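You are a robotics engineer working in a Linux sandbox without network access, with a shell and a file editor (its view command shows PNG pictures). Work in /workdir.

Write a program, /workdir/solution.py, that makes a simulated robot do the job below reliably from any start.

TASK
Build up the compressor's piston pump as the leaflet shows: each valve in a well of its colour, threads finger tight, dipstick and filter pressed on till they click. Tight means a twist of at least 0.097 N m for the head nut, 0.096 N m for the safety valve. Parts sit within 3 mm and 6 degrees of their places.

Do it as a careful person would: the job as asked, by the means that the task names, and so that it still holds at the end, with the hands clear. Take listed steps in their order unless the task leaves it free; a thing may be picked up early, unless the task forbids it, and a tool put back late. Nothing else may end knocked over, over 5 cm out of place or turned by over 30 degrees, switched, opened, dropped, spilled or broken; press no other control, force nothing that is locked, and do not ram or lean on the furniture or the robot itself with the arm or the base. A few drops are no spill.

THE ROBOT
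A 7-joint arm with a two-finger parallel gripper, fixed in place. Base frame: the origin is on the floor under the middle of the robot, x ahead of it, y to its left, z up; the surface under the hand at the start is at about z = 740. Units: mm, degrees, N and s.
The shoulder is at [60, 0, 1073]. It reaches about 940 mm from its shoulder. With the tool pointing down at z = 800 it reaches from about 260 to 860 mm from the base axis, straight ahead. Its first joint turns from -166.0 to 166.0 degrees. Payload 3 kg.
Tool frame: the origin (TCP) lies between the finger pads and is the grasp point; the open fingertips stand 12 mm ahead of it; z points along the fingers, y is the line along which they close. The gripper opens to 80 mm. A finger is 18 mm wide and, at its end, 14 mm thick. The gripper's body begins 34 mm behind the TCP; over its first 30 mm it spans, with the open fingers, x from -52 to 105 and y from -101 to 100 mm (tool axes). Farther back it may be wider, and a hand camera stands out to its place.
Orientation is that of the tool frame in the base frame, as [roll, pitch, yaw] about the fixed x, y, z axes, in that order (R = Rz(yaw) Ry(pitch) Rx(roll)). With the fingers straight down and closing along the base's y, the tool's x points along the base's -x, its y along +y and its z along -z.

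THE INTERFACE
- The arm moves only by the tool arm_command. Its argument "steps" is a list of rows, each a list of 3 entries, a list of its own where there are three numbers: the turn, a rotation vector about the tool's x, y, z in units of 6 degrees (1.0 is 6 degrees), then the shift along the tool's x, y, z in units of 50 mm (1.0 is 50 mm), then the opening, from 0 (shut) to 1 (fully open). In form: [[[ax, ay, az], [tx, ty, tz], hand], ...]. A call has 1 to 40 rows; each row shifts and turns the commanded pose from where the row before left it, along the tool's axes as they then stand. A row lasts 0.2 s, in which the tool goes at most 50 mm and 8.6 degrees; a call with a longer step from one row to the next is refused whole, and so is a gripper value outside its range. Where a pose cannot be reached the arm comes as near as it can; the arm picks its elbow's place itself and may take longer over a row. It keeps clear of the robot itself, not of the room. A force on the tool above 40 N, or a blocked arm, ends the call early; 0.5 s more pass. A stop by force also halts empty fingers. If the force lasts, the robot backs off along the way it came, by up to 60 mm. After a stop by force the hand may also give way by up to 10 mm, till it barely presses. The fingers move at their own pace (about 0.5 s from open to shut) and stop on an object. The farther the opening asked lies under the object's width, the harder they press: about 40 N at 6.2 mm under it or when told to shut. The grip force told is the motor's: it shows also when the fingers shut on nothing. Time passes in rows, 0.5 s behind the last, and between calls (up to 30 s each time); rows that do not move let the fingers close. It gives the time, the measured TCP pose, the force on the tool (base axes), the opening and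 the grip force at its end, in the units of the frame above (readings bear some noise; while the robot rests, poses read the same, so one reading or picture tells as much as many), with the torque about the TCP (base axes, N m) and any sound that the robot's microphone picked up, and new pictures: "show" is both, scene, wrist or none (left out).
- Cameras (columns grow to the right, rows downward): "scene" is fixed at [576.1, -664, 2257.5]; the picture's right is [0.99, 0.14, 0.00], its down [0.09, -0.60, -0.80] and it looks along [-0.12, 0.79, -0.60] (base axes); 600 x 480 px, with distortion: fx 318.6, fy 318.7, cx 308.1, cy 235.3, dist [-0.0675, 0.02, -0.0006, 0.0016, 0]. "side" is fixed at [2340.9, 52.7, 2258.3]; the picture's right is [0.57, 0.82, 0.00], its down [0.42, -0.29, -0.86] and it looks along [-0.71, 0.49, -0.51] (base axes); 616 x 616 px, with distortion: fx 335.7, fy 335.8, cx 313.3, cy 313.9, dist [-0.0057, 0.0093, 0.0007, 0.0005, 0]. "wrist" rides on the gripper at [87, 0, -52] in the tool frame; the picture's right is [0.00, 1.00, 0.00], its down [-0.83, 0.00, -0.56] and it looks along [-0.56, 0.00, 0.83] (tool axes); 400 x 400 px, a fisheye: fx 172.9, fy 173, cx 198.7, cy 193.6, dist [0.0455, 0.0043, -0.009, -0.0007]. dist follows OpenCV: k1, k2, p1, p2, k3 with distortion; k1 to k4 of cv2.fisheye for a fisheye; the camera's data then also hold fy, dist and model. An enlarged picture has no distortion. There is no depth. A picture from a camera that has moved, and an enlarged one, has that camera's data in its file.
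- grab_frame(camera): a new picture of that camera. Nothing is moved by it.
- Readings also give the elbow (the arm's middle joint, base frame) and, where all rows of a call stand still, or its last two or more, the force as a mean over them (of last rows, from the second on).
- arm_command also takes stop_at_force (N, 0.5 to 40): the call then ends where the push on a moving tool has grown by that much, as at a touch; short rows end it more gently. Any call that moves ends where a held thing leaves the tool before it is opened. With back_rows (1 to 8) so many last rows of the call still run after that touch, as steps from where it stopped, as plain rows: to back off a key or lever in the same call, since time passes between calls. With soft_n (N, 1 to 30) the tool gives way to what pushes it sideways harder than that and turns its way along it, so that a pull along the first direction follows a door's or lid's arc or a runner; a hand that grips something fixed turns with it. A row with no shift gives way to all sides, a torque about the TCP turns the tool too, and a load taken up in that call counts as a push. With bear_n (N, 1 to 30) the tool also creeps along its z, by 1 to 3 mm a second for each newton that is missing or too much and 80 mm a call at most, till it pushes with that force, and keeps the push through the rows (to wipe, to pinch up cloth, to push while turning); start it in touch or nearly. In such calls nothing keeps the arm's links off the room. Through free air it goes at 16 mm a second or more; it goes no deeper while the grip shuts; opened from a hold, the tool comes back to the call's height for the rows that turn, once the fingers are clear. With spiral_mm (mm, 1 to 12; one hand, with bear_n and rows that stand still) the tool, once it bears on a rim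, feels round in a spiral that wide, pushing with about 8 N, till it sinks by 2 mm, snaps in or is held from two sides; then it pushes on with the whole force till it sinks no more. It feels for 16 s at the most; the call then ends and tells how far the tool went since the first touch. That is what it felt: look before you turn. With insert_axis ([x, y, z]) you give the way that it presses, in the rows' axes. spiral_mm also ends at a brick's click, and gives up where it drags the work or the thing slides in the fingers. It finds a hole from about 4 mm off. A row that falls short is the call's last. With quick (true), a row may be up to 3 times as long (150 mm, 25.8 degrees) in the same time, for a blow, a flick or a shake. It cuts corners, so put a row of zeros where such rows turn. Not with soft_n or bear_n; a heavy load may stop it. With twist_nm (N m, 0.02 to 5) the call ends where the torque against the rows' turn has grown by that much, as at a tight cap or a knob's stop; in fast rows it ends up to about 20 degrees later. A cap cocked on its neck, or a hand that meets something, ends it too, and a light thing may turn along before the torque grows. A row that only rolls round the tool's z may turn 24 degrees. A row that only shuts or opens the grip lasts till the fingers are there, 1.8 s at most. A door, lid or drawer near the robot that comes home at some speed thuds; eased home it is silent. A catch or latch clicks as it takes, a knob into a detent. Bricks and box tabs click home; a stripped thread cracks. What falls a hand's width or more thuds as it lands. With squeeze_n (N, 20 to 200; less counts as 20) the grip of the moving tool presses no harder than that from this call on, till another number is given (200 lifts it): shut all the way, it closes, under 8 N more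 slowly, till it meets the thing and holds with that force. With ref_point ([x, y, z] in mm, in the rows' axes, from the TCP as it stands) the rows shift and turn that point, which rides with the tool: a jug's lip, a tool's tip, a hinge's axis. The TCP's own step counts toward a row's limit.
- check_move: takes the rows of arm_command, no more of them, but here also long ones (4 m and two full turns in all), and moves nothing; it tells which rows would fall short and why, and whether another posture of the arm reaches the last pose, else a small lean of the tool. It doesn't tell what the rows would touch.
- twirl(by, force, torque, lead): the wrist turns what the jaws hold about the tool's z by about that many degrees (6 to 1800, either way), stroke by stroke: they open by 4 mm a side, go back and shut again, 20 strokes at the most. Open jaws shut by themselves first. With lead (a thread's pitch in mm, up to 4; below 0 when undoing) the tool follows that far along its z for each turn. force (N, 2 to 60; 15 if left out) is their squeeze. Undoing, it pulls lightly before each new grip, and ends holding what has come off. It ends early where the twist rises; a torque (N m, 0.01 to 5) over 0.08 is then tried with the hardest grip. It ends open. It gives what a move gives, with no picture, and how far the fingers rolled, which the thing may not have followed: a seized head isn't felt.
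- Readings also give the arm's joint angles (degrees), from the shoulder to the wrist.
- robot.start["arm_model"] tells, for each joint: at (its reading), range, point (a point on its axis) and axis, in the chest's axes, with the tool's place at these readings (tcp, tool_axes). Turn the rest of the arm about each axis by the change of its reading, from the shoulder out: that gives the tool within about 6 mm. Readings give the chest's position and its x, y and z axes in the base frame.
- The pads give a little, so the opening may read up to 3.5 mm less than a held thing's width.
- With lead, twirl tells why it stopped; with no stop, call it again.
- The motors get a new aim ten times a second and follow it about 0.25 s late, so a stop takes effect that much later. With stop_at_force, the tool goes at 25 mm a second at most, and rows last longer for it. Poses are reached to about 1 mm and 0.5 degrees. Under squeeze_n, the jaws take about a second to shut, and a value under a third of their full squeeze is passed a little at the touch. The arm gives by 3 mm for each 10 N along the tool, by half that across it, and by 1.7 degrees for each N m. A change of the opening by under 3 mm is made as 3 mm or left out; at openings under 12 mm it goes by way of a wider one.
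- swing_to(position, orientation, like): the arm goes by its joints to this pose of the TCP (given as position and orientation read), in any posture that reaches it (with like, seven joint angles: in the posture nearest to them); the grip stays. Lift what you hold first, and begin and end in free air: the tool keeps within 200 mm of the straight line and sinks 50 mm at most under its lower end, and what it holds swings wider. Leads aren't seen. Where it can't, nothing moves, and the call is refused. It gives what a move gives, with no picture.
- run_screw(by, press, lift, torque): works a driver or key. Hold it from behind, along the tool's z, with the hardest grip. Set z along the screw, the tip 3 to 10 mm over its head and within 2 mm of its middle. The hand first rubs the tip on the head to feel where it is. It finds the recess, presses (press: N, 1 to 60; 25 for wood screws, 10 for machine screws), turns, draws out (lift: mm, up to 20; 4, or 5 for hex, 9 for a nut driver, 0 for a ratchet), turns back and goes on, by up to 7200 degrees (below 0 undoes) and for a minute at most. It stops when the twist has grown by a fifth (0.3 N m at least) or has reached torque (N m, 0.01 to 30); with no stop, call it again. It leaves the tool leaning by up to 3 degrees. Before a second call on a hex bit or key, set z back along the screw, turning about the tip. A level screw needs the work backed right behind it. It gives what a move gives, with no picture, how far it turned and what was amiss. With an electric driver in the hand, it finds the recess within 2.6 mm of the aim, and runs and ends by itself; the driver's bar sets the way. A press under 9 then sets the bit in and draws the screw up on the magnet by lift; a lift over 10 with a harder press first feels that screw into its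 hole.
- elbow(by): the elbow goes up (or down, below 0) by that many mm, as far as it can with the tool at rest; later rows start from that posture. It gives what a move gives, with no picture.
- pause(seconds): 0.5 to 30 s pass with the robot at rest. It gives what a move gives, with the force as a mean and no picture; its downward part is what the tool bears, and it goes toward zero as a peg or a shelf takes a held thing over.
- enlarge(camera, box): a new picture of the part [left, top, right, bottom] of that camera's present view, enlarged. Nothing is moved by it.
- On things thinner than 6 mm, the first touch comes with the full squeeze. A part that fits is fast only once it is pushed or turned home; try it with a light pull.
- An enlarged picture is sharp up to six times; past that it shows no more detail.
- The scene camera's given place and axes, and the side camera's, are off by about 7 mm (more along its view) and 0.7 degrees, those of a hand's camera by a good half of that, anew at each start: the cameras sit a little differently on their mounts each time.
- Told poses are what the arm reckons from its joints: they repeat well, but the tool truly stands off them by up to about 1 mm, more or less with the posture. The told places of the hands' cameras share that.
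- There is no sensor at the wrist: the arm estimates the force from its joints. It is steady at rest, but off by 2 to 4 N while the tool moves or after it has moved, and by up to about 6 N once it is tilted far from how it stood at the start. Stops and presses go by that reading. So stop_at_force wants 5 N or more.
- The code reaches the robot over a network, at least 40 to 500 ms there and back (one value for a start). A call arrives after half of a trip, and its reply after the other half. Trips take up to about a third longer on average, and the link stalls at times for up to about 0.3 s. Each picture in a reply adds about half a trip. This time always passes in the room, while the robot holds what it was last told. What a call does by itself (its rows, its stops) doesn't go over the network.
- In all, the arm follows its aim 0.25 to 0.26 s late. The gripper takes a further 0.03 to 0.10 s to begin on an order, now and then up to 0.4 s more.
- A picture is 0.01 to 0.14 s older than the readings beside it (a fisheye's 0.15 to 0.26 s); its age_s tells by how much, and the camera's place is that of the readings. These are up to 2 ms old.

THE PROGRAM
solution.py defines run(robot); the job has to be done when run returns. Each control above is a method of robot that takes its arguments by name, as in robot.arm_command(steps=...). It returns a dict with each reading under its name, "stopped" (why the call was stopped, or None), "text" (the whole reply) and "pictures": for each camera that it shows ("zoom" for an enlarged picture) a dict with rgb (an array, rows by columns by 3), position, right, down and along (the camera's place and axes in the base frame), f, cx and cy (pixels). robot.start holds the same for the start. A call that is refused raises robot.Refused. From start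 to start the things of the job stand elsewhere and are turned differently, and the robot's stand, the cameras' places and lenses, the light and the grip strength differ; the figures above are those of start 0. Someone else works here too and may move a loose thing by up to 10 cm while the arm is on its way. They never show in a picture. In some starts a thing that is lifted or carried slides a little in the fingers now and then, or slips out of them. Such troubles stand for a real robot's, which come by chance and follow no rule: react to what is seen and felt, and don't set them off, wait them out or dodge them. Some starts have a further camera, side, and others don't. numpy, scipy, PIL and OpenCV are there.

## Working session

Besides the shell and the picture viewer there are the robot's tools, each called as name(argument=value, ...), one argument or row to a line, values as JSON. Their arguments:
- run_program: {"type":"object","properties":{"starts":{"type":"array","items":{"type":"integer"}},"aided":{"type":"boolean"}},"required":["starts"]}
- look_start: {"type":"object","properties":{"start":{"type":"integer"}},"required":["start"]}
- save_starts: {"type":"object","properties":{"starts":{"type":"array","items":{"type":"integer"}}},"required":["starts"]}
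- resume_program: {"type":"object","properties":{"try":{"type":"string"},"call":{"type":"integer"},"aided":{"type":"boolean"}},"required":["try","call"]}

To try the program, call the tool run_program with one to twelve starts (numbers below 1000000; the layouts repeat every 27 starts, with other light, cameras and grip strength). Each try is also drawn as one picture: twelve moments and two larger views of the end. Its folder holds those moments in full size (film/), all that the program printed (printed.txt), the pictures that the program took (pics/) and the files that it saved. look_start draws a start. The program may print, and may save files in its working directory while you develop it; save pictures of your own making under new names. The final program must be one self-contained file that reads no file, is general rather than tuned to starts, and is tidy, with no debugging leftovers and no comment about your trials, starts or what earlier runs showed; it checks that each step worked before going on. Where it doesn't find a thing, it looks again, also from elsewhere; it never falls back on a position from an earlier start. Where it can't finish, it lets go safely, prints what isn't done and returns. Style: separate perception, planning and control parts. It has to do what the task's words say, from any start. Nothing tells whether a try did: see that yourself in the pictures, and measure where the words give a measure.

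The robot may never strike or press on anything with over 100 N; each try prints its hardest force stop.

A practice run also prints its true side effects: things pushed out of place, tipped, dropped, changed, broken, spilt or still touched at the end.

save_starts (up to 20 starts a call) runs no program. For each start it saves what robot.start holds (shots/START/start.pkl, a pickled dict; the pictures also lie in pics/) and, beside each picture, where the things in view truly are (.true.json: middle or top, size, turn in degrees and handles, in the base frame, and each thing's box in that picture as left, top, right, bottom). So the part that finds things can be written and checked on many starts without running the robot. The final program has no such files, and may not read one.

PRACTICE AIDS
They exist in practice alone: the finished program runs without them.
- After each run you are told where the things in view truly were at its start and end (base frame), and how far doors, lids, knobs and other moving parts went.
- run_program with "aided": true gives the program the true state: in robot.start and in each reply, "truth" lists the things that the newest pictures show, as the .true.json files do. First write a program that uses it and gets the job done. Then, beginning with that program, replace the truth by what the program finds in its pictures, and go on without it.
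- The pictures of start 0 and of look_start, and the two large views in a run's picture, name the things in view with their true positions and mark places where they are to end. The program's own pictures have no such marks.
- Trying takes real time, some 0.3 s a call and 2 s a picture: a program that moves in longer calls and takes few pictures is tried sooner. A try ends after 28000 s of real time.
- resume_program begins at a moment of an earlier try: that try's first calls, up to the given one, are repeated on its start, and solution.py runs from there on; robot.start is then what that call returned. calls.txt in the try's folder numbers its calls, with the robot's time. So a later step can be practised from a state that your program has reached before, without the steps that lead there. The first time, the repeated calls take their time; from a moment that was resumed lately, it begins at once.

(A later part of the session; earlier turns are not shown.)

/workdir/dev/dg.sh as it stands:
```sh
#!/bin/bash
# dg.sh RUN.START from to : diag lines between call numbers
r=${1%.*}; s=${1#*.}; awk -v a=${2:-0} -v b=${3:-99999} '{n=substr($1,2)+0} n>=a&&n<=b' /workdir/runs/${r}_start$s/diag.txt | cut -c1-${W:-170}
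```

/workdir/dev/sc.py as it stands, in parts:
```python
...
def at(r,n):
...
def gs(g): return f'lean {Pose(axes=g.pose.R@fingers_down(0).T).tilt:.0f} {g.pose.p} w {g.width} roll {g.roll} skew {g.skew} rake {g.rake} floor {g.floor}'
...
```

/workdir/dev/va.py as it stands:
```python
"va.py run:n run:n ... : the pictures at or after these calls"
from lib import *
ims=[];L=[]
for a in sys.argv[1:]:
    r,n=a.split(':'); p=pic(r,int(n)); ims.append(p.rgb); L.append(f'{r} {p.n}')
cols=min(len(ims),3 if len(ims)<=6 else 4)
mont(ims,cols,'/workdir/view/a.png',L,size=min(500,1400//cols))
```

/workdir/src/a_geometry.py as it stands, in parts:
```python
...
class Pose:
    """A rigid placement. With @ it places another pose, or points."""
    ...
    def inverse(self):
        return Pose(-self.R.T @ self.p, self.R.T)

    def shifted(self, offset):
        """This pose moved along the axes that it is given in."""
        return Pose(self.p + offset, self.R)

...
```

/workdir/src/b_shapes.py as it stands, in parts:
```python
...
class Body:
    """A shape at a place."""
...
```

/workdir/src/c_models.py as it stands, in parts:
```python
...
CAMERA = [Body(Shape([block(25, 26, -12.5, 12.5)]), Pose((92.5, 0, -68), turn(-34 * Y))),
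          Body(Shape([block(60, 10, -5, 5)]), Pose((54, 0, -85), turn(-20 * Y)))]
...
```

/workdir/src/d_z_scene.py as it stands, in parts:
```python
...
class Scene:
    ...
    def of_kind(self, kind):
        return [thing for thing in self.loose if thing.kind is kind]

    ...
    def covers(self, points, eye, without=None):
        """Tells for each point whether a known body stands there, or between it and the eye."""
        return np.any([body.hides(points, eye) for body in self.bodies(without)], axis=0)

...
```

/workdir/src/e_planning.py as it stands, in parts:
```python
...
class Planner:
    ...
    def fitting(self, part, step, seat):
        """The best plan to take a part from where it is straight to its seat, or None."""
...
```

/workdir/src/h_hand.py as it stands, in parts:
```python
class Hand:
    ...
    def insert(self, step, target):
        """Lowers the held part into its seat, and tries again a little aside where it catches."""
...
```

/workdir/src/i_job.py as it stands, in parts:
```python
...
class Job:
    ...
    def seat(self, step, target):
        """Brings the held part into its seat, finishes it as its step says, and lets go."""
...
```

```bash
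cd /workdir; cat src/g_scout.py src/d_z_scene.py
```

```text
class Scout:
    """Takes the hand camera where it has to look, and keeps the scene up to date."""

    WIDE = (99, 90, 299, 290)
    FINGERS = (105, 170, 295, 340)
    ROUND_THE_PUMP = [(-390, -110), (-390, 130), (-130, 150), (-130, -140),
                      (130, -140), (130, 150), (390, 130), (390, -110)]
    FARTHER_OUT = [(600, 0), (260, 0), (0, 120), (0, -120), (-260, 0), (-600, 0)]
    SURE, LIKELY, POSSIBLE = 0.45, 0.35, 0.25  # how well a thing has to fit its pictures

    def __init__(self, arm, eye, scene, planner):
        self.arm, self.eye, self.scene, self.planner = arm, eye, scene, planner
        self.doubts = []  # things that were made out but poorly, each with how well it fitted
        self.misses = []  # things that were not there when the hand came for them

    def view(self, picture):
        return View(picture, self.scene.colour, self.scene.level)

    def go_to(self, tool):
        """Takes the open hand to a pose. Returns whether it got there."""
        self.arm.rise()
        if self.arm.opening_aim < FULL_OPENING:
            self.arm.set_opening(FULL_OPENING)
        try:
            self.arm.travel(tool)
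        except OutOfReach:
            return False
        return True

    def overlook(self, target, twist=0.0):
        """A wide picture of the bench round a point, or None where the arm cannot get one."""
        spot = polar_pose(bearing(target - SHOULDER), np.clip(radius_of(target), 400, 850), self.scene.level)
        tool = self.planner.viewpoint(spot.p, self.eye.mount, twist)
        return self.eye.zoom(self.WIDE) if tool and self.go_to(tool) else None

    def close_pictures(self, thing, margin):
        return [self.eye.look(thing.corners(), margin)
                for tool in self.planner.closeups(thing) if self.go_to(tool)]

    def find_pump(self):
        """Finds the pump, and with it the bench's height and how the camera sits on the hand."""
        middle = bearing(self.arm.pose.p - SHOULDER) / 2
        pictures = []
        for angle in sorted(range(-60, 121, 30), key=lambda angle: abs(angle - middle)):
            target = polar_pose(angle, 550, 0).p
            for least in (0.4, 0.6):
                picture = self.overlook(target)
                if picture is None:
                    break
                if least < 0.5:
                    self.eye.mount = rough_mount(self.eye.zoom(self.FINGERS))[0]
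                    picture.camera = picture.tool @ self.eye.mount
                pictures.append(picture)
                self.scene.colour = bench_colour(pictures)
                likeness, pose = best_of(self.view(picture).spot(PUMP_KIND.looks[0], self.scene.level))
                if pose is None or likeness < least:
                    break
                target = pose.p
            else:
                fits = [locate(Body(PUMP, guess), [picture], (12, 12, 3, 0, 0, 5), slack=2.5)
                        for guess in alike(pose, 180)]
                fits.sort(key=lambda fit: -fit[1])
                if any(self.measure_pump(pose) for pose, agreement in fits if agreement > 0.4):
                    return
        raise Trouble("the pump was not found")

    def measure_pump(self, pose):
        """Looks at the pump from four sides. Returns whether it is there and faces that way."""
        fingers = [self.eye.look(self.arm.pose @ (dots((-9, 9), (40 * side, 54 * side), 3) + z * Z), 4)
                   for side in (1, -1) for z in [np.array([[-9], [9], [9], [-9]])]]
        outline = pose @ np.vstack([dots((-70, 70), (-30, 30), 0), dots((-70, 70), (-30, 30), 50), OIL_HOLE])
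        pictures = [self.eye.look(outline)
                    for azimuth in bearing(pose.p - SHOULDER) + np.array([-50, 20, 90, 160])
                    if self.go_to(Pose(pose.p + 175 * Z + 35 * heading(azimuth), fingers_down(azimuth)))]
        if len(pictures) < 2:
            return False
        pose = locate(Body(PUMP, pose), pictures, (4, 4, 5, 0, 0, 2))[0]
        mount, pose, agreement = calibrate(self.eye.mount, pose, fingers, pictures)
        reversed_agreement = refine(Body(PUMP, alike(pose, 180)[1]), pictures, (1, 1, 1, 0, 0, 1))[1]
        tag('pumpag', ag=agreement[:len(pictures)].mean(), rev=reversed_agreement)
        if agreement[:len(pictures)].mean() < max(0.5, reversed_agreement):
            return False
        self.eye.mount, self.scene.level = mount, pose.p[2] - DECK_HEIGHT
        self.scene.pump = Body(PUMP, pose)
        self.scene.fixtures.append(self.scene.pump)
        return True

    def is_new(self, thing, eye):
        """Whether a thing is lacking, and is not a known one seen again."""
        scene = self.scene
        return (scene.lacks(thing.kind) and not scene.knows(thing, eye)
                and not scene.covers(thing.middle[None] + 2.5 * Z, eye)[0])

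    def looks_of(self, kind):
        return kind.looks if kind in self.scene.strayed or kind is LEAFLET_KIND else kind.looks[:1]

    def sightings(self, view, kinds, level):
        """What seems to show of these kinds at a level, the likeliest first."""
        scene, eye = self.scene, view.picture.camera.p

        def is_open(look, points):
            gaps = [body.distance(points * (1, 1, 0) + level * Z) for body in (scene.pump, *scene.fitted)]
            is_borne = level == scene.level or np.min(gaps, axis=0) < look.size / 2 + 5
            return is_borne & (apart(points, SHOULDER) < 1150) & ~scene.covers(points + 3 * Z, eye)
        found = [(likeness, Thing(kind.shape, pose, kind)) for kind in kinds for look in self.looks_of(kind)
                 for likeness, pose in view.spot(look, level, kind.count + 2, functools.partial(is_open, look))
                 if likeness > (0.55 if kind in scene.strayed else 0.72)]
        return sorted(found, key=lambda pair: -pair[0])

    def examine(self, target, twist, levels):
        """Looks at these levels round a point for the things whose places are not known."""
        scene, picture = self.scene, self.overlook(target, twist)
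        if picture is None:
            return
        view, eye, strays, tried = self.view(picture), picture.camera.p, [], []
        scene.map_bench(view)
        for level in levels:
            kinds = [kind for kind in BENCH_KINDS
                     if scene.lacks(kind) and (level == scene.level or kind in scene.strayed)]
            for likeness, thing in self.sightings(view, kinds, level):
                kind, middle = thing.kind, thing.middle
                if not self.is_new(thing, eye) or any(
                        other.kind is kind and np.linalg.norm(other.middle - middle) < 10 for other in tried):
                    continue
                if kind is LEAFLET_KIND:
                    behind = scene.pump.pose.inverse() @ thing.pose
                    if likeness > 0.87 and behind.p[1] > 100 and abs(behind.yaw) < 20:
                        scene.add(thing)
                    continue
                tried.append(thing)
                zoom = self.view(self.eye.look(thing.corners(), 14))
                fit, thing = make_out(kind, self.looks_of(kind), [zoom], level, middle, scene)
                tag('confirm', kind=kind.name, wide=likeness, fit=fit, at=middle, level=level)
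                if kind in scene.strayed and fit > 0.6 * self.POSSIBLE:
                    strays.append((fit, thing, level))
                else:
                    self.take_in(fit, thing, view)
        for fit, thing, level in sorted(strays, key=lambda stray: -stray[0])[:3]:
            if self.is_new(thing, eye):
                self.take_in(*self.study(fit, thing, level), view)

    def study(self, fit, thing, level):
        """Makes a thing out anew from close by, where the arm can get there."""
        kind, pictures = thing.kind, self.close_pictures(thing, 30)
        if pictures:
            views = [self.view(picture) for picture in pictures]
            fit, thing = make_out(kind, kind.looks, views, level, thing.middle, self.scene)
            if thing:
                thing.check_ends(pictures)
        return fit, thing

    def look_into_wells(self, kind):
        """Looks whether a valve has dropped into one of the empty wells."""
        scene = self.scene
        plate = next((part for part in scene.fitted if part.kind is PLATE_KIND), None)
        if plate is None or kind.shape is not VALVE:
            return
        pictures = self.close_pictures(Body(Shape([block(62, 48, 4, 20)]), plate.pose), 4)
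        for well in (plate.pose @ (x, y, 13) for x, y in WELLS if pictures):
            if scene.lacks(kind) and not scene.covers(well[None], well + Z)[0]:
                self.take_in(*make_out_tumbled(kind, pictures, well, scene), None)

    def take_in(self, fit, thing, view):
        """Adds a thing that shows in a view to the scene or to the doubts, as well as it fits."""
        if thing is None:
            return
        fit -= 0.1 * sum(miss.kind is thing.kind and np.linalg.norm(miss.middle - thing.middle) < 5
                         for miss in self.misses)
        if fit > (self.LIKELY if thing.kind in self.scene.strayed else self.SURE):
            self.accept(thing, view)
        elif fit > self.POSSIBLE:
            self.doubts.append((fit, thing, view))

    def accept(self, thing, view):
        scene = self.scene
        scene.add(thing)
        if thing.kind is SAFETY_KIND and thing.pose.tilt < 10 and abs(thing.bottom - scene.level - 31) < 8:
            scene.replace(BLOCK, block_under(thing, view, scene.level))

    def search(self, kinds, near=None, levels=()):
        """Looks till nothing of these kinds lacks: near a point, at these levels on the pump, and all over.

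        What is still lacking then is taken to be the likeliest of the things that were in doubt.
        """
        scene, self.doubts = self.scene, []
        bench, pump = [scene.level], scene.pump.pose
        spots = [pump @ (x, y, 0) for x, y in self.ROUND_THE_PUMP]
        looks = []
        if near is not None:
            spots.sort(key=lambda spot: apart(spot, near))
            looks = [(self.examine, near, twist, bench) for twist in (0, 135)]
            place = 0 if apart(near, pump.p) < 70 else 2
            looks[place:place] = [(self.examine, pump.p, twist, levels) for twist in (0, 135)]
            looks.append((self.look_into_wells, kinds[0]))
        farther = [pump @ (x, y, 0) for x, y in self.FARTHER_OUT]
        looks += [(self.examine, spot, 0, bench) for spot in spots + farther]
        looks += [(self.examine, spot, 135, bench) for spot in spots]
        for look, *arguments in looks:
            if any(map(scene.lacks, kinds)):
                look(*arguments)
        for _, thing, view in sorted(self.doubts, key=lambda doubt: -doubt[0]):
            if self.is_new(thing, thing.middle + 3 * Z) and not scene.displaced_by(thing):
                self.accept(thing, view)

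    def inspect(self, part, step, seat):
        """Measures where a part that was let go in its seat has come to sit. Returns whether it could."""
        picture = self.eye.look(part.corners(), 10)
        pose, agreement = locate(part, [picture], (1, 1, 4, 2, 2, step.spin), self.scene.bodies(part))
        tag('inspect', off=np.r_[(seat.inverse() @ pose).p, pose.tilt], agreement=agreement)
        return agreement > 0.5 and step.height_in(seat, pose) <= SEATED or self.look_round_seat(part, step)

    def look_round_seat(self, part, step):
        """Measures from two sides a part that is in its seat or caught over it. Returns whether it could."""
        pictures, others = self.close_pictures(part, 16), self.scene.bodies(part)
        guesses = [(0, 2), *[(height, 15) for height in np.arange(3, step.entry + 3, 8)]]
        fits = [locate(Body(part.shape, part.pose.shifted(height * Z)), pictures,
                       (2, 2, 6, tilt, tilt, step.spin), others) for height, tilt in guesses]
        agreement, pose = best_of((agreement, pose) for pose, agreement in fits
                                  if agreement > 0.5 and pose.p[2] > part.pose.p[2] - 3)
        tag('inspect', off=np.r_[(part.pose.inverse() @ (pose or part.pose)).p, (pose or part.pose).tilt], agreement=agreement or 0)
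        if pose:
            part.pose = pose
            part.check_ends(pictures)
        return pose is not None


@dataclass(eq=False)
class Thing(Body):
    kind: Kind

    def measure(self, pictures, reach, yaw, others, tilt=0.0):
        """Fits the thing's edges, on the level unless it may tilt. Returns pose and agreement."""
        if self.kind.period == ROUND and abs(self.pose.R[2, 2]) > 0.99:
            yaw = 0
        return locate(self, pictures, (reach, reach, tilt / 3, tilt, tilt, yaw), others, Pose(self.middle))

    def check_ends(self, pictures):
        """Turns a nut's pose over if close pictures show that its countersink is at the other end."""
        over, votes = Pose(10 * Z, turn(180 * X)), []
        for picture in pictures if self.kind is NUT_KIND else ():
            pose = refine(Body(NUT_OUTSIDE, self.pose), [picture], (0.5, 0.5, 0.5, 3, 3, 3))[0]
            for end, is_underside in ((pose, True), (pose @ over, False)):
                if unit(end.p - picture.camera.p) @ end.R[:, 2] > 0.55:
                    pixels = picture.project(end @ np.array([circle(4.7, 0), circle(5.4, 0)]))
                    inner, outer = np.log(sample(picture.smooth, pixels) + 20)
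                    votes.append(is_underside != (np.median(np.abs(inner - outer).mean(1)) > 0.13))
        is_wrong = sum(votes) > len(votes) / 2
        if is_wrong:
            self.pose = self.pose @ over
        return is_wrong


def make_out(kind, looks, views, level, near, scene):
    """How well a further thing of this kind fits these views near a point, and the thing as it fits best.

    In one view it is taken to rest at the level; in several it may also lean, or lie higher.
    """
    pictures, rated = [view.picture for view in views], []

    def rate(look, guess, tilt):
        thing, spin = Thing(kind.shape, guess, kind), 30 if look.period == 60 else max(5, 300 / look.size)
        thing.pose, agreement = thing.measure(pictures, 3, spin, scene.bodies(), tilt)
        is_possible = thing.middle[2] > level - 4.5 and not scene.rules_out(thing)
        return is_possible * agreement * likeness_in(views, look, thing.pose) * (0.9 if tilt else 1), thing, look

    for look in looks:
        def is_open(points):
            return ((apart(points, near) < look.size / 2 + 20)
                    & ~scene.covers(points + 3 * Z, pictures[0].camera.p))
        yaws = range(0, 360, 45 if look.size < 25 else 180) if look.period == 360 else [0]
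        for _, seen in views[0].spot(look, level, 1, is_open):
            frame = seen @ look.resting.inverse()
            guesses = [frame @ Pose.level((0, 0, 0), yaw) @ look.resting for yaw in yaws]
            resting = [rate(look, guess, 0) for guess in guesses]
            rated += resting
            if len(views) > 1:
                best = sorted(zip(resting, guesses), key=lambda pair: -pair[0][0])[:2]
                rated += [rate(look, settle(views, look, guess), 6) for _, guess in best]
    for _ in range(2 if rated and len(views) > 1 else 0):
        _, thing, look = max(rated, key=lambda entry: entry[0])
        rated.append(rate(look, thing.pose, 12))
    return max(rated, key=lambda entry: entry[0], default=(0.0, None))[:2]


def make_out_tumbled(kind, pictures, near, scene):
    """Like make_out, but by its edges alone, for a round thing that may lie any way up."""
    rated, middle = [], (kind.shape.low + kind.shape.high) / 2
    for tilt in (0, 20, 75, 100, 125, 155, 180):
        for azimuth in np.linspace(0, 360, 1 + int(10 * np.sin(np.radians(tilt))), endpoint=False):
            thing = Thing(kind.shape, Pose(near, turn(tilt * heading(azimuth))) @ Pose(-middle), kind)
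            thing.pose, agreement = thing.measure(pictures, 3, 0, scene.bodies(), 14)
            rated.append((0.0 if scene.rules_out(thing) else agreement - 0.2, thing))
    return max(rated, key=lambda pair: pair[0])


def block_under(valve, view, level):
    """The drilled block in which a safety valve stands, turned as a view shows it."""
    places = dots([valve.pose.p[0]], [valve.pose.p[1]], 0) + np.outer(range(0, 360, 6), Z)
    scores, rated = view.match(BLOCK_LOOK, places, level), []
    for place in places[np.argsort(-scores)[:8]]:
        guess = Body(BLOCK, Pose.level((*place[:2], level), place[2]))
        pose, agreement = refine(guess, [view.picture], (2, 2, 0, 0, 0, 3), [valve])
        rated.append((agreement * likeness_in([view], BLOCK_LOOK, pose), pose))
    return Body(BLOCK, max(rated, key=lambda pair: pair[0])[1])


class Scene:
    """What is known to be where. Its maps have the robot in their middle."""

    CELL, SIZE = 2.5, 1000

    def __init__(self):
        self.level = 740.0  # the bench's top
        self.colour = None  # the bench's colour
        self.bench = np.zeros((self.SIZE, self.SIZE), np.uint8)  # where the bench has been seen
        self.pump = None
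        self.fixtures = [Body(Shape([post(115, 0, 1200)]), Pose(SHOULDER * (1, 1, 0)))]
        self.loose, self.fitted = [], []
        self.strayed = set()  # the kinds of which a thing has fallen or been moved

    def bodies(self, without=None):
        return [body for body in self.fixtures + self.loose + self.fitted if body is not without]

    def of_kind(self, kind):
        return [thing for thing in self.loose if thing.kind is kind]

    def lacks(self, kind):
        return sum(thing.kind is kind for thing in self.loose + self.fitted) < kind.count

    def covers(self, points, eye, without=None):
        """Tells for each point whether a known body stands there, or between it and the eye."""
        return np.any([body.hides(points, eye) for body in self.bodies(without)], axis=0)

    def knows(self, thing, eye):
        """Whether a known thing of the same kind is in line with this one, as seen from the eye."""
        ray = unit(eye - thing.middle)
        return any(other.kind is thing.kind and np.linalg.norm(np.cross(other.middle - thing.middle, ray)) < 9
                   for other in self.loose + self.fitted)

    def rules_out(self, thing):
        """Whether a thing would be within the pump's body or its valve plate, or is a known one."""
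        middle = np.r_[thing.middle[:2], max(thing.middle[2], self.level + 3)]
        return (middle[2] < self.pump.pose.p[2] and self.pump.distance(middle[None])[0] < 0
                or any(part.distance(middle[None])[0] < -0.7 for part in self.fitted if part.kind is PLATE_KIND)
                or self.knows(thing, middle + Z))

    def displaced_by(self, thing):
        return [other for other in self.loose if thing.distance(other.middle[None])[0] < 0]

    def add(self, thing):
        """Takes in a thing, in place of any that were mere spots on it or that it has knocked away."""
        for other in self.displaced_by(thing):
            self.loose.remove(other)
            if thing.kind in self.strayed:
                self.strayed.add(other.kind)
        self.loose.append(thing)
        if thing.kind in GASKET_KINDS and thing.pose.tilt < 3 and abs(thing.bottom - self.level - 14) < 3:
            self.fixtures.append(Body(GASKET_REST, thing.pose))

    def forget(self, thing):
        self.loose.remove(thing)
        self.strayed.add(thing.kind)

    def replace(self, shape, *bodies):
        """Puts these fixtures in place of those that have this shape."""
        self.fixtures = [body for body in self.fixtures if body.shape is not shape] + list(bodies)

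    def room(self, points, enough, without=None):
        """The least distance from any body to any of these points, up to what is enough."""
        low, high = points.min(0) - enough, points.max(0) + enough
        return min((body.room(points, enough) for body in self.bodies(without)
                    if np.linalg.norm(body.pose.p - np.clip(body.pose.p, low, high)) < body.shape.radius),
                   default=enough)

    def cells(self, points):
        return points[:, :2] / self.CELL + self.SIZE / 2

    def map_bench(self, view):
        pixels = view.picture.centre + dots((-90, 90), (-90, 90), 0)[:, :2]
        cells = self.cells(view.picture.on_level(pixels, self.level))
        warp = cv2.getPerspectiveTransform(np.float32(pixels), np.float32(cells))
        bare = cv2.erode(np.uint8(view.bare), np.ones((5, 5)))
        self.bench |= cv2.warpPerspective(bare, warp, self.bench.shape, flags=cv2.INTER_NEAREST)


class Relief:
    """Maps of a scene: how high things stand, each made wider by a margin, and the free bench."""

    def __init__(self, scene, without, margin=0.0):
        self.scene, self.heights = scene, np.full(scene.bench.shape, scene.level, np.float32)
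        outlines = [body.pose @ solid.skin(8 if solid.is_round else np.inf)
                    for body in scene.bodies(without) for solid in body.shape.solids]
        for points in sorted(outlines, key=lambda points: points[:, 2].max()):
            hull = cv2.convexHull(np.int32(np.round(scene.cells(points))))
            cv2.fillConvexPoly(self.heights, hull, points[:, 2].max())
        is_empty = self.heights < scene.level + 0.5
        bench = cv2.morphologyEx(scene.bench | ~is_empty, cv2.MORPH_CLOSE, np.ones((35, 35)))
        self.free = cv2.distanceTransform(bench * is_empty, cv2.DIST_L2, 3) * scene.CELL
        width = 2 * round(margin / scene.CELL) + 1
        self.heights = cv2.dilate(self.heights, cv2.getStructuringElement(cv2.MORPH_ELLIPSE, (width, width)))

    def read(self, table, points):
        columns, rows = np.int32(np.clip(np.round(self.scene.cells(points)), 0, self.scene.SIZE - 1)).T
        return table[rows, columns]

    def room(self, points):
        """How far the bare bench extends round each point."""
        return self.read(self.free, points)

    def depth(self, points):
        """How far these points have to be lifted till all are clear."""
        return np.max(self.read(self.heights, points) - points[:, 2])
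```

```bash
cd /workdir; sed -n 296,358p src/e_planning.py; cat src/c_models.py | head -120; cat dev/sc.py | head -80
```

```text
    rests = np.array([look.resting.tilt for look in kind.looks])
    goal = rests.max() if kind.lies else 0
    results = goal if kind.lies else rests[np.abs(tilts[:, None] + 15 - rests).argmin(1)]
    costs = np.abs(results - goal) / 3 + np.abs(tilts - results) / 6 + drops / 2 + np.abs(leans) / 20
    best = np.argmin(costs)
    return costs[best], leans[best], drops[best]


def rests_so(kind, pose, level):
    """Whether a part that is let go in this pose will stay as it is."""
    return (Body(kind.shape, pose).bottom < level + 7
            and any(abs(look.resting.tilt - pose.tilt) < 4 for look in kind.looks))


class Planner:
    """Chooses poses of the hand that are in reach and clear of everything in the scene."""

    AMPLE = 12.0  # more room round the hand than this is no better
    BEST = 6 * AMPLE ** 0.5
    HEADROOM = 18.0  # what is carried keeps this far over other things

    def __init__(self, kinematics, scene):
        self.kinematics, self.scene = kinematics, scene
        self.letdowns = []  # the poses that the hand has gone for in vain in the present step

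    def rate(self, tool, opening, part=None, least=1.2):
        """How good a pose of the hand is, or None where it will not do."""
        skin = hand_skin(opening)
        points = tool @ skin
        if np.min(points[:, 2] - np.where(skin[:, 2] > -7, -1, 2.5)) < self.scene.level:
            return None
        room = self.scene.room(points, self.AMPLE, part)
        angles = self.kinematics.posture(tool) if room >= least else None
        if angles is None or self.kinematics.ascent(tool, angles) is None:
            return None
        points = self.kinematics.wrist_skin(angles)
        wrist_room = min(self.scene.room(points, 2 * self.AMPLE, part),
                         points[:, 2].min() - self.scene.level)
        if wrist_room < 3:
            return None
        return 6 * np.sqrt(np.clip(room, 0.01, wrist_room / 2)) - (abs(twist_of(tool) - EASY_TWIST) / 90) ** 3

    def rate_for_work(self, tool, opening, part, least=1.2):
        """Rates a pose in which the camera has to see the fingers, and by how the hand has fared there."""
        rating = self.rate(tool, opening, part, least)
        doubt = sum(3 + 6 * (tool.angle_to(other) < 20) for other in self.letdowns
                    if np.linalg.norm(other.p - tool.p) < 15)
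        camera = CAMERA[0].pose.p
        if rating is None or doubt > 9 or self.scene.covers(tool @ (0.13 * camera[None]), tool @ camera, part)[0]:
            return None
        return rating - doubt

    def ways(self, part, choices):
        """The grasps that come from above, each with its cost and the part in the turns that suit it."""
        pose, period = part.pose, part.kind.period
        if period == ROUND:
            is_lying = abs(pose.R[2, 2]) < 0.94
            side = np.cross(Z, pose.R[:, 2]) if is_lying else self.scene.pump.pose.R[:, 1]
            pose, period = pose @ Pose.level((0, 0, 0), bearing(side @ pose.R) - 90), 180 * is_lying
        guises = [Body(part.shape, guise) for guise in alike(pose, period)]
        verticals, found = np.array([guise.pose.R[2] for guise in guises]), []
        for grasp in choices:
            ups = verticals @ turn(grasp.skew * Z) @ grasp.pose.R @ turn(grasp.roll * X)


# ======================================================================================
# Models: the hand, the pump and its parts
# ======================================================================================

SHOULDER = np.array([60.0, 0.0, 1073.0])
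FINGERTIP = 12.0  # how far the fingertips stand ahead of the TCP
FULL_OPENING = 80.0
PALM = [Solid((-13, -97, -34), (13, 97, -37)), Solid((-17, -101, -37), (17, 101, -44)),
        Solid((-20, -102, -44), (20, 102, -64)),
        Solid((-25, -100, -64), (25, 100, -90)), Solid((-31, -98, -90), (31, 104, -116)),
        Solid((-52, -17, -45), (-20, 17, -84)), Solid((-38, -88, -116), (38, 100, -150)),
        post(46, -230, -116)]
CAMERA = [Body(Shape([block(25, 26, -12.5, 12.5)]), Pose((92.5, 0, -68), turn(-34 * Y))),
          Body(Shape([block(60, 10, -5, 5)]), Pose((54, 0, -85), turn(-20 * Y)))]
# In the wrist's frame z is the axis of the sixth joint, and x points along the forearm.
WRIST_SKIN = np.vstack([post(50, -46, 128).skin(8), Solid((0, -35, 55), (170, 35, 122)).skin(10),
                        post(56, 120, 330).skin(12)[:, ::-1]])


def hand_shape(opening):
    """The hand in the tool's frame. Its edges are those of the dark pads on the light fingers."""
    solids, edges = [], []
    for side in (1, -1):
        def across(y):
            return side * (opening / 2 + y)
        solids += [Solid((-9, across(0), -6), (9, across(14), FINGERTIP)),
                   Solid((-10, across(8.5), -15), (10, across(20), -6)),
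                   Solid((-10.5, across(12), -34), (10.5, across(26), -15))]
        for start, end, look in (((8.75, across(9.37), -5), (8.75, across(9.37), 9), DARK),
                                 ((-6.7, across(8.2), -6), (5.7, across(8.2), -6), DARK),
                                 ((8.75, across(8.4), -6), (8.75, across(2), -6), EITHER),
                                 ((-8.8, across(1), -6), (-8.8, across(7.4), -6), EITHER),
                                 ((8.75, across(13), 9.05), (8.75, across(1), 9.05), EITHER)):
            edges.append(segment(*(start, end)[::side], look, spacing=0.8))
    return Shape(solids + PALM, edges)


@functools.lru_cache
def hand_skin(opening):
    """Points all over the hand and its camera, in the tool's frame."""
    return np.vstack([solid.skin(7 if solid in PALM else 3) for solid in hand_shape(opening).solids]
                     + [body.pose @ body.shape.skin(4) for body in CAMERA])


# The pump's frame: the origin is the middle of the deck, x points at the dipstick's hole.
# A part's frame has the pump's axes when it is fitted, and its origin in its underside.
DECK_HEIGHT = 112.0
SHELF = -47.0  # the top of the crankcase
STUDS = [(56.0, -19.0), (-51.0, 19.0), (-56.0, -19.0), (51.0, 19.0)]
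STUD_TOP = 48.8
OIL_HOLE = (97.3, 0.0, -56.7)
WELLS = [(x, y) for y in (12.5, -12.5) for x in (20.0, -20.0)]
BOSS, SPIGOT = 24.0, -17.0


def slab(height, edges, solids=()):
    """One of the layers that go over the four studs."""
    holes = [ring(4.3, height, DARK, x, y) for x, y in STUDS]
    if height > 5:
        edges = [*edges, rectangle(132.2, 56.3, 0, cut=9), *[ring(4.3, 0, EITHER, x, y) for x, y in STUDS]]
    return Shape([block(132, 56, 0, height), *solids],
                 [rectangle(132.2, 56.3, height, cut=9), *holes, *edges])


def turned(posts, edges, solids=()):
    """A part made of posts, given as radius, bottom and top, one upon the other."""
    posts = [post(*sizes) for sizes in posts]
    return Shape([*posts, *solids], edges, flanks=posts)


PUMP = Shape(
    [block(132, 56, -8, -0.7), block(138, 66, SHELF, -8), block(150, 87.5, -105.5, SHELF),
     block(245, 125, -DECK_HEIGHT, -105.5), block(38, 46, -105.5, OIL_HOLE[2], x=94),
     block(34, 60, -105.5, -56, x=-92), block(34, 44, -105.5, -42, x=-92),
     block(21, 10, -105.5, -73, 45, -44),
     *[post(8, -105.5, -100, x, y) for x in (-108, 108) for y in (-49, 49)],
     *[post(4, 0, STUD_TOP - 1.3, x, y) for x, y in STUDS]],
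    [rectangle(132.2, 56.3, -0.7, cut=10), ring(5.9, OIL_HOLE[2], DARK, x=OIL_HOLE[0]),
     *[ring(17.9, -0.7, DARK, x) for x in (-20, 20)],
     *[ring(2.7, STUD_TOP, EITHER, x, y) for x, y in STUDS]])
COPPER_GASKET = slab(1.5, [ring(17.7, 1.5, EITHER, x) for x in (-20, 20)])
HEAD_GASKET = slab(1.5, [rectangle(67.5, 22.3, 1.5, EITHER, 2, y=y) for y in (-12.7, 12.7)])
VALVE_PLATE = slab(10, [*[ring(11, 10, DARK, x, y) for x, y in WELLS],
                        *[rectangle(9.8, 11.8, 10, EITHER, 1, 1.9 * x, y) for x, y in WELLS]])
HEAD = slab(26, [ring(9.8, 39.2, EITHER, BOSS), ring(5.15, 39.2, DARK, BOSS),
                 ring(4.25, 54.2, DARK, SPIGOT), ring(5.7, 54.2, EITHER, SPIGOT)],
            [post(10, 26, 39.2, BOSS), post(12, 26, 41.5, SPIGOT), post(7, 41.5, 53.5, SPIGOT)])
VALVE = turned([(10, 0, 5.8), (8.5, 5.8, 13.5)],
               [ring(9.15, 0), ring(10, 0.3), ring(10, 5.8), ring(8.5, 5.8), ring(8.5, 13.5), ring(2.65, 15.05)])
NUT_BODY = Hexagon(13, 0, 10, 0.47)
NUT_OUTSIDE = Shape([NUT_BODY], [NUT_BODY.edges])
NUT = Shape([NUT_BODY], [NUT_BODY.edges, ring(4.3, 10), ring(5, 0)])  # its underside is countersunk
SAFETY_VALVE = turned([(6.45, 22, 37.8), (3.4, 37.8, 43.5)],
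                      [hexagon(17, 10), hexagon(17, 21.8), ridges(17, 11, 21), ring(6.45, 37.8),
                       ring(3.3, 44)], [post(5, 0, 10), post(8.5, 10, 21.8)])
DIPSTICK = turned([(1.85, -35, -11), (5.15, -7.5, 0), (10, 0, 4.1), (7, 4.1, 38)],
                  [ring(1, -35.8), ring(3, -10.8), ring(10, 0), ring(10, 4.1), ring(7, 38), ring(5.1, 40)])
FILTER_BASE = Shape([post(25, 0, 4.3), post(21.9, 4.3, 11), post(9.9, 4.3, 16.8), post(9, 16.8, 17.8)],
                    [ring(25, 0), ring(25, 4.35), ring(22, 11.1),
                     ring(9, 17.85, BRIGHT), ring(7.3, 17.85, DARK), ring(7.2, 0)])
ELEMENT = turned([(18, 0, 22)], [ring(18, 0), ring(18, 22, BRIGHT), ring(10.65, 22, DARK), ring(10.65, 0)])
COVER = turned([(24.95, 0, 23.7)],
               [ring(24.95, 0), ring(23, 0), ring(24.95, 23.7), ring(24, 26.7),
                ring(16, 28.35, BRIGHT), ring(11.9, 28.35, DARK)],
               [post(23.8, 23.7, 26.7), post(15.8, 26.7, 28.2)])
BLOCK = Shape([block(48, 116, 0, 40, y=30)], [rectangle(47, 115, z, cut=4, y=30) for z in (0, 40)])
UNSEEN = Shape([post(2, -60, 1)])  # something that a fingertip has met
GASKET_REST = Shape([block(14, 96, -14, -0.5, x) for x in (-43, 43)])
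LEAFLET = Shape([*[Solid((-218, low / 2 - 5, low), (218, 200, high))
                   for low, high in itertools.pairwise([0, 7, 14, 22, 32, *range(44, 265, 22)])],
                 block(1500, 20, 0, 450, y=200)])  # with the bench's backboard behind it
"scene of a run at a call, with what is fitted"
from lib import *
import time
KN={k.name:k for k in BENCH_KINDS}
def at(r,n):
    log=pickle.load(open(rundir(r)+'/log.pkl','rb')); sc=Scene()
    d=[v for e in log[:n+1] for k,v in e.get('tags',[]) if k=='scene'][-1]
    sc.pump=Body(PUMP,Pose(*d['pump'])); sc.fixtures.append(sc.pump); sc.level=sc.pump.pose.p[2]-DECK_HEIGHT
    for m,p,R in d['things']:
        if m in KN: sc.add(Thing(KN[m].shape,Pose(p,R),KN[m]))
        elif m=='block2': sc.fixtures.append(Body(BLOCK,Pose(p,R)))
    sc.bench=np.unpackbits(d['bench']).reshape(1000,1000); steps=leaflet_steps()
    while sc.lacks(steps[0].kind):
        s=steps.pop(0); sc.fitted.append(Thing(s.kind.shape,sc.pump.pose@Pose(s.seat),s.kind))
    return sc,Planner(Kinematics(log[0]['reply']),sc),steps
def gs(g): return f'lean {Pose(axes=g.pose.R@fingers_down(0).T).tilt:.0f} {g.pose.p} w {g.width} roll {g.roll} skew {g.skew} rake {g.rake} floor {g.floor}'
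def why(pl,tool,opening,part,least=1.2):
    skin=hand_skin(opening); pts=tool@skin; sc=pl.scene
    if np.min(pts[:,2]-np.where(skin[:,2]>-7,-1,2.5))<sc.level: return 'floor'
    nm=lambda b:[n for n,v in globals().items() if v is b.shape][:1]
    for b in sc.bodies(part):
        d=b.distance(pts)
        if d.min()<least: return f'{nm(b)}@{skin[d.argmin()].round()}'
    a=pl.kinematics.posture(tool)
    if a is None: return 'reach'
    if pl.kinematics.ascent(tool) is None: return 'ascent'
    w=pl.kinematics.wrist_skin(a)
    for b in sc.bodies(part):
        if b.distance(w).min()<3: return f'wrist {nm(b)}'
    if sc.covers(tool.p[None],tool@CAMERA[0].pose.p,part)[0]: return 'sight'
    return 'ok'
def explain(pl,part,choices,top=12):
    import collections; C=collections.Counter(); W=pl.ways(part,choices)
    for cost,g,guises in W:
        for gu in guises:
            tool=g.at(gu); r=part.room(tool@hand_skin(g.opening),2)
            C['self' if r<0.5 else why(pl,tool,g.opening,part).split('@')[0]]+=1
    print(len(W),'ways',C.most_common(top))
def bad(f):
    import plan
    s,k,pose=pickle.load(open(f,'rb')); sc,pl=plan.scene_of(s); steps=leaflet_steps()
    for st in steps[:k]:
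        P=sc.of_kind(st.kind); P[0].pose=sc.pump.pose@Pose(st.seat); sc.fitted.append(P[0]); sc.loose.remove(P[0])
    part=sc.of_kind(steps[k].kind)[0]; part.pose=Pose(*pose); return sc,pl,part,steps[k]
```

```bash
cd /workdir; cat runs/049_start41/printed.txt | tail -40; grep -n "safety" runs/049_start41/diag.txt | head -40; grep -n "def hides" -A16 src/b_shapes.py
```

```text
The valve plate: it slipped out of the fingers.
The valve plate: injected.
The blue valve: injected.
The blue valve: injected.
The head gasket: injected.
The head nut: injected.
The head nut: injected.
The safety valve: it is not where it was.
The safety valve: injected.
The safety valve: it cannot be made out between the fingers.
The safety valve: it is not where it was.
The safety valve: it cannot be made out between the fingers.
The safety valve: it cannot be made out between the fingers.
The safety valve: the arm did not get through: stopped in row 4: the force on the tool passed its limit at 62 N (the readings are from after the stop); the commanded pose is now the measured one.
The safety valve: the arm did not get through: stopped in row 4: the force on the tool passed its limit at 62 N (the readings are from after the stop); the commanded pose is now the measured one.
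The safety valve: the arm did not get through: stopped in row 4: the force on the tool passed its limit at 52 N (the readings are from after the stop); the commanded pose is now the measured one.
The safety valve: the arm did not get through: stopped in row 3: the force on the tool passed its limit at 47 N (the readings are from after the stop); the commanded pose is now the measured one.
The safety valve: the arm did not get through: stopped in row 4: the force on the tool passed its limit at 57 N (the readings are from after the stop); the commanded pose is now the measured one.
The safety valve: the arm did not get through: stopped in row 3: the force on the tool passed its limit at 49 N (the readings are from after the stop); the commanded pose is now the measured one.
The safety valve: the arm did not get through: stopped in row 3: the force on the tool passed its limit at 49 N (the readings are from after the stop); the commanded pose is now the measured one.
The safety valve: the arm did not get through: stopped in row 3: the force on the tool passed its limit at 48 N (the readings are from after the stop); the commanded pose is now the measured one.
The safety valve: the arm did not get through: stopped in row 4: the force on the tool passed its limit at 49 N (the readings are from after the stop); the commanded pose is now the measured one.
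The safety valve: the arm did not get through: stopped in row 3: the force on the tool passed its limit at 49 N (the readings are from after the stop); the commanded pose is now the measured one.
The safety valve: the arm did not get through: stopped in row 3: the force on the tool passed its limit at 63 N (the readings are from after the stop); the commanded pose is now the measured one.
The safety valve: the arm did not get through: stopped in row 3: the force on the tool passed its limit at 49 N (the readings are from after the stop); the commanded pose is now the measured one.
Stopped: the safety valve could not be fitted.
Not done: safety valve, filter base, filter element, filter cover
cpu 613 s, 1058 calls
5:[24 27s]   seen safety valve 0.94 0.79 [505. 621. 793.]
394:[842 1774s]   seen safety valve 0.93 0.72 [441. 610. 749.]
395:[843 1774s]   seen safety valve 0.83 0.68 [451. 597. 793.]
396:[844 1774s]   seen safety valve 0.80 0.74 [455. 608. 762.]
397:[845 1774s]   doubt safety valve 0.64 0.16 [360. 498. 749.]
398:[846 1774s]   doubt safety valve 0.60 0.10 [413. 442. 762.]
399:[846 1774s]   stray safety valve 0.10 [415.9 438.9 761.9] tilt 0 ('true', [443.0, 609.0, 748.0], 90)
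400:[847 1774s]   doubt safety valve 0.57 0.16 [354. 529. 793.]
401:[848 1774s]   doubt safety valve 0.57 0.14 [364. 487. 762.]
402:[848 1774s]   stray safety valve 0.14 [360.7 490.3 748.6] tilt 90 ('true', [443.0, 609.0, 748.0], 90)
404:[855 1791s]   stray safety valve 0.56 [441.  608.8 748.6] tilt 90 ('true', [443.0, 609.0, 748.0], 90)
410:[865 1820s] INJECT safety valve row 47 height 232
413:[871 1826s]   seen safety valve 0.91 0.62 [422. 147. 749.]
414:[872 1826s]   seen safety valve 0.80 0.63 [423. 132. 762.]
415:[873 1826s]   seen safety valve 0.79 0.67 [424. 136. 793.]
416:[874 1826s]   doubt safety valve 0.68 0.00 [492.  94. 793.]
417:[874 1826s]   stray safety valve 0.00 [508.6  95.3 792.9] tilt 0 ('true', [425.0, 148.0, 748.0], 90)
419:[881 1840s]   stray safety valve 0.64 [424.8 148.8 748.6] tilt 90 ('true', [425.0, 148.0, 748.0], 90)
421:[881 1840s] moving safety valve r 403 None cpu 1
425:[895 1903s]   seen safety valve 0.92 0.72 [420. 144. 749.]
426:[896 1903s]   seen safety valve 0.83 0.77 [415. 134. 762.]
427:[897 1903s]   seen safety valve 0.79 0.72 [449. 156. 793.]
428:[898 1903s]   seen safety valve 0.77 0.68 [412. 143. 793.]
429:[899 1903s]   doubt safety valve 0.64 0.00 [488.  96. 793.]
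430:[899 1903s]   stray safety valve 0.00 [496.  101.3 792.9] tilt 0 ('true', [424.0, 147.0, 748.0], 90)
432:[906 1918s]   stray safety valve 0.60 [423.9 148.1 748.6] tilt 90 ('true', [424.0, 147.0, 748.0], 90)
434:[906 1918s] moving safety valve r 404 None cpu 1
438:[919 1979s]   seen safety valve 0.93 0.65 [418. 223. 749.]
439:[920 1979s]   seen safety valve 0.85 0.62 [403. 235. 762.]
440:[921 1979s]   doubt safety valve 0.79 0.14 [451. 158. 793.]
441:[921 1979s]   stray safety valve 0.14 [452.1 160.6 792.9] tilt 0 ('true', [488.0, 179.0, 864.0], 0)
442:[922 1979s]   seen safety valve 0.68 0.62 [401. 234. 793.]
443:[923 1979s]   doubt safety valve 0.64 0.00 [490.  98. 793.]
444:[923 1979s]   stray safety valve 0.00 [495.6 101.  792.9] tilt 0 ('true', [488.0, 179.0, 864.0], 0)
446:[930 1994s]   stray safety valve 0.52 [419.6 221.1 749.5] tilt 90 ('true', [420.0, 222.0, 748.0], 90)
448:[930 1994s] moving safety valve r 428 lean 42 [ 0.  0. 31.] w 13 roll 0 skew -30 rake 0 floor 1.5 cpu 1
470:[976 2088s]   seen safety valve 0.95 0.64 [557. 443. 749.]
471:[977 2088s]   seen safety valve 0.86 0.62 [557. 460. 762.]
472:[978 2088s]   seen safety valve 0.73 0.62 [557. 457. 793.]
473:[979 2088s]   doubt safety valve 0.62 0.16 [509. 602. 793.]
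24:    def hides(self, points, eye):
25-        """Tells for each point whether this solid stands between it and the eye."""
26-        half = np.maximum(self.half - 0.35, 0.05)
27-        start, ray = points - self.middle, eye - points
28-        enter, leave = passage(start, ray, half)
29-        if self.is_round:
30-            square = (ray[:, :2] ** 2).sum(1) + 1e-12
31-            nearest = -(ray[:, :2] * start[:, :2]).sum(1) / square
32-            miss = ((start[:, :2] + nearest[:, None] * ray[:, :2]) ** 2).sum(1)
33-            chord = np.sqrt(np.maximum(half[0] ** 2 - miss, 0) / square)
34-            enter, leave = np.maximum(enter, nearest - chord), np.minimum(leave, nearest + chord)
35-        return enter < leave
36-
37-    def distance(self, points):
38-        """How far each point lies outside (above 0) or inside (below 0)."""
39-        offset = points - self.middle
40-        gap = np.abs(offset) - self.half
--
67:    def hides(self, points, eye):
68-        return np.less(*passage((points - self.middle) @ self.normals, (eye - points) @ self.normals,
69-                                self.limits - 0.02))
70-
71-    def distance(self, points):
72-        return (np.abs((points - self.middle) @ self.normals) - self.limits).max(1)
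73-
74-
75-def block(length, width, bottom, top, x=0.0, y=0.0):
76-    return Solid((x - length / 2, y - width / 2, bottom), (x + length / 2, y + width / 2, top))
77-
78-
79-def post(radius, bottom, top, x=0.0, y=0.0):
80-    return Solid((x - radius, y - radius, bottom), (x + radius, y + radius, top), is_round=True)
81-
82-
83-def segment(start, end, look=EITHER, spacing=2.0):
--
152:    def hides(self, points, eye):
153-        local = self.pose.inverse()
154-        points, eye = local @ points, local @ eye
155-        return np.any([solid.hides(points, eye) for solid in self.shape.solids], axis=0)
156-
157-    def distance(self, points):
158-        points = self.pose.inverse() @ points
159-        return np.min([solid.distance(points) for solid in self.shape.solids], axis=0)
160-
161-    def room(self, points, enough):
162-        """The least distance to any of these points, counted no farther than is enough."""
163-        local = self.pose.inverse() @ points
164-        near = np.all((local > self.shape.low - enough) & (local < self.shape.high + enough), axis=1)
165-        return min(enough, self.distance(points[near]).min()) if near.any() else enough
166-
167-    def corners(self):
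168-        return self.pose @ self.shape.skin(np.inf)
```

```bash
cd /workdir; W=200 dev/dg.sh 049.41 975 1030 | grep -v "seen\|doubt" | head -50
```

```text
[988 2106s]   block [535. 627. 760.] -79 ([535.0, 626.0, 760.0], -79.0)
[988 2106s]   stray safety valve 0.56 [556.9 439.7 749. ] tilt 90 ('true', [558.0, 441.0, 748.0], 90)
[988 2106s] searched; lacks [] cpu 10
[988 2106s] SAFETY VALVE direct r 650 lean 81 [ 0.  0. 21.] w 17 roll 0 skew -30 rake 0 floor 1.5 cpu 1
[996 2126s]       held [ 6.5 -0.1 -0.1 -0.1  0.2 29.9] 0.90 lag [ 0.3 -0.1 -0.7] F [ 0. -2. -3.] 
[996 2126s]     took ag 0.90 off [0.1 0.1 0.3] op 18.2
[996 2126s]     way (29, [26, 36, 95, 96, 186, 208, 208, 208, 208, 208]) cpu 1.3
[998 2136s]     carried; q [-50.0, 38.3, 51.9, 121.3, 39.3, 82.2, -136.5]
[999 2136s]     host off=[ 0.03 -0.09  0.54] agreement=0.94
[1001 2137s]       held [ 7.  -0.1  0.5 -0.1  0.2 30.4] 0.72 lag [ 0.1 -0.7 -2.9] F [ 0. -1. -1.] 
[1003 2139s]    !! look_at_held Trouble('it cannot be made out between the fingers')
[1003 2139s]     way (28, [185, 204, 195, 153, 137, 50, 34, 33, 33, 33]) cpu 1.1
[1005 2150s]     carried; q [30.2, 49.0, 15.3, 90.7, -24.1, 49.9, -32.1]
[1009 2156s]     set down [558. 427. 749.] tilt 90
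[1009 2156s] SAFETY VALVE direct r 656 lean 81 [ 0.  0. 21.] w 17 roll 0 skew -30 rake 0 floor 1.5 cpu 1
[1017 2170s]       held [ 6.3 -0.1 -0.4 -0.1 -0.2 29.8] 0.88 lag [-0.4  1.   0.2] F [ 0. -2. -3.] 
[1017 2170s]     took ag 0.88 off [ 0.4  0.6 -0.8] op 18.2
[1017 2170s]     way (29, [27, 36, 49, 95, 185, 208, 208, 208, 208, 208]) cpu 1.2
[1019 2179s]     carried; q [-50.6, 39.0, 52.6, 121.1, 38.3, 81.6, -136.1]
[1020 2179s]     host off=[-0.04 -0.22  0.19] agreement=0.88
[1022 2181s]       held [ 6.8 -0.2  0.2 -0.2 -0.1 29.6] 0.66 lag [-0.7  0.1 -1.4] F [ 0. -1. -1.] 
[1024 2182s]       held [ 6.   0.6  0.7  1.2  1.1 30.4] 0.50 lag [-0.2  0.6 -2. ] F [ 0.  0. -1.] 
[1027 2187s]    !! look_at_held Trouble('it cannot be made out between the fingers')
[1027 2187s]     way (32, [178, 203, 193, 149, 136, 112, 84, 53, 33, 33, 33]) cpu 1.2
[1029 2191s]    !! carry Trouble('the arm did not get through: stopped in row 4: the force on the tool passed its limit at 62 N (the readings are from after the stop); the commanded pose is now the me
[1029 2191s]     way (28, [200, 204, 193, 154, 137, 49, 35, 33, 33, 33]) cpu 1.2
```

```bash
cd /workdir/dev; timeout 200 python va.py 049.41:1001 049.41:1003 049.41:1024 049.41:1027; cat > /tmp/t1.py <<'E'
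import sys; sys.path.insert(0,'/workdir/dev')
from sc import *
sc,pl,steps=at('049.41',988)
st=steps[0]; part=sc.of_kind(st.kind)[0]; seat=sc.pump.pose@Pose(st.seat)
print(st.kind.name, part.pose.p)
p=pl.fitting(part,st,seat); print(gs(p.grasp))
hold=p.grasp.hold(Body(part.shape,p.source)); tool=p.target.shifted(st.rest*Z)@hold.inverse()
print('tool',tool.p,'lens',tool@np.array([87,0,-52.]),'cam',tool@CAMERA[0].pose.p, 'seat',seat.p)
for k in (0.13,0.05,0):
  for cam in (CAMERA[0].pose.p,np.array([87,0,-52.])):
    print(k,cam,sc.covers(tool@(k*cam[None]),tool@cam,part))
E
timeout 300 python /tmp/t1.py
```

```text
safety valve [557.16 417.97 748.93]
lean 81 [ 0.  0. 21.] w 17 roll 0 skew 30 rake 0 floor 1.5
tool [504.97 172.93 920.75] lens [561.32 140.59 842.95] cam [575.77 132.3  840.02] seat [499.6  176.   896.11]
0.13 [ 92.5   0.  -68. ] [False]
0.13 [ 87.   0. -52.] [ True]
0.05 [ 92.5   0.  -68. ] [False]
0.05 [ 87.   0. -52.] [ True]
0 [ 92.5   0.  -68. ] [False]
0 [ 87.   0. -52.] [ True]
```

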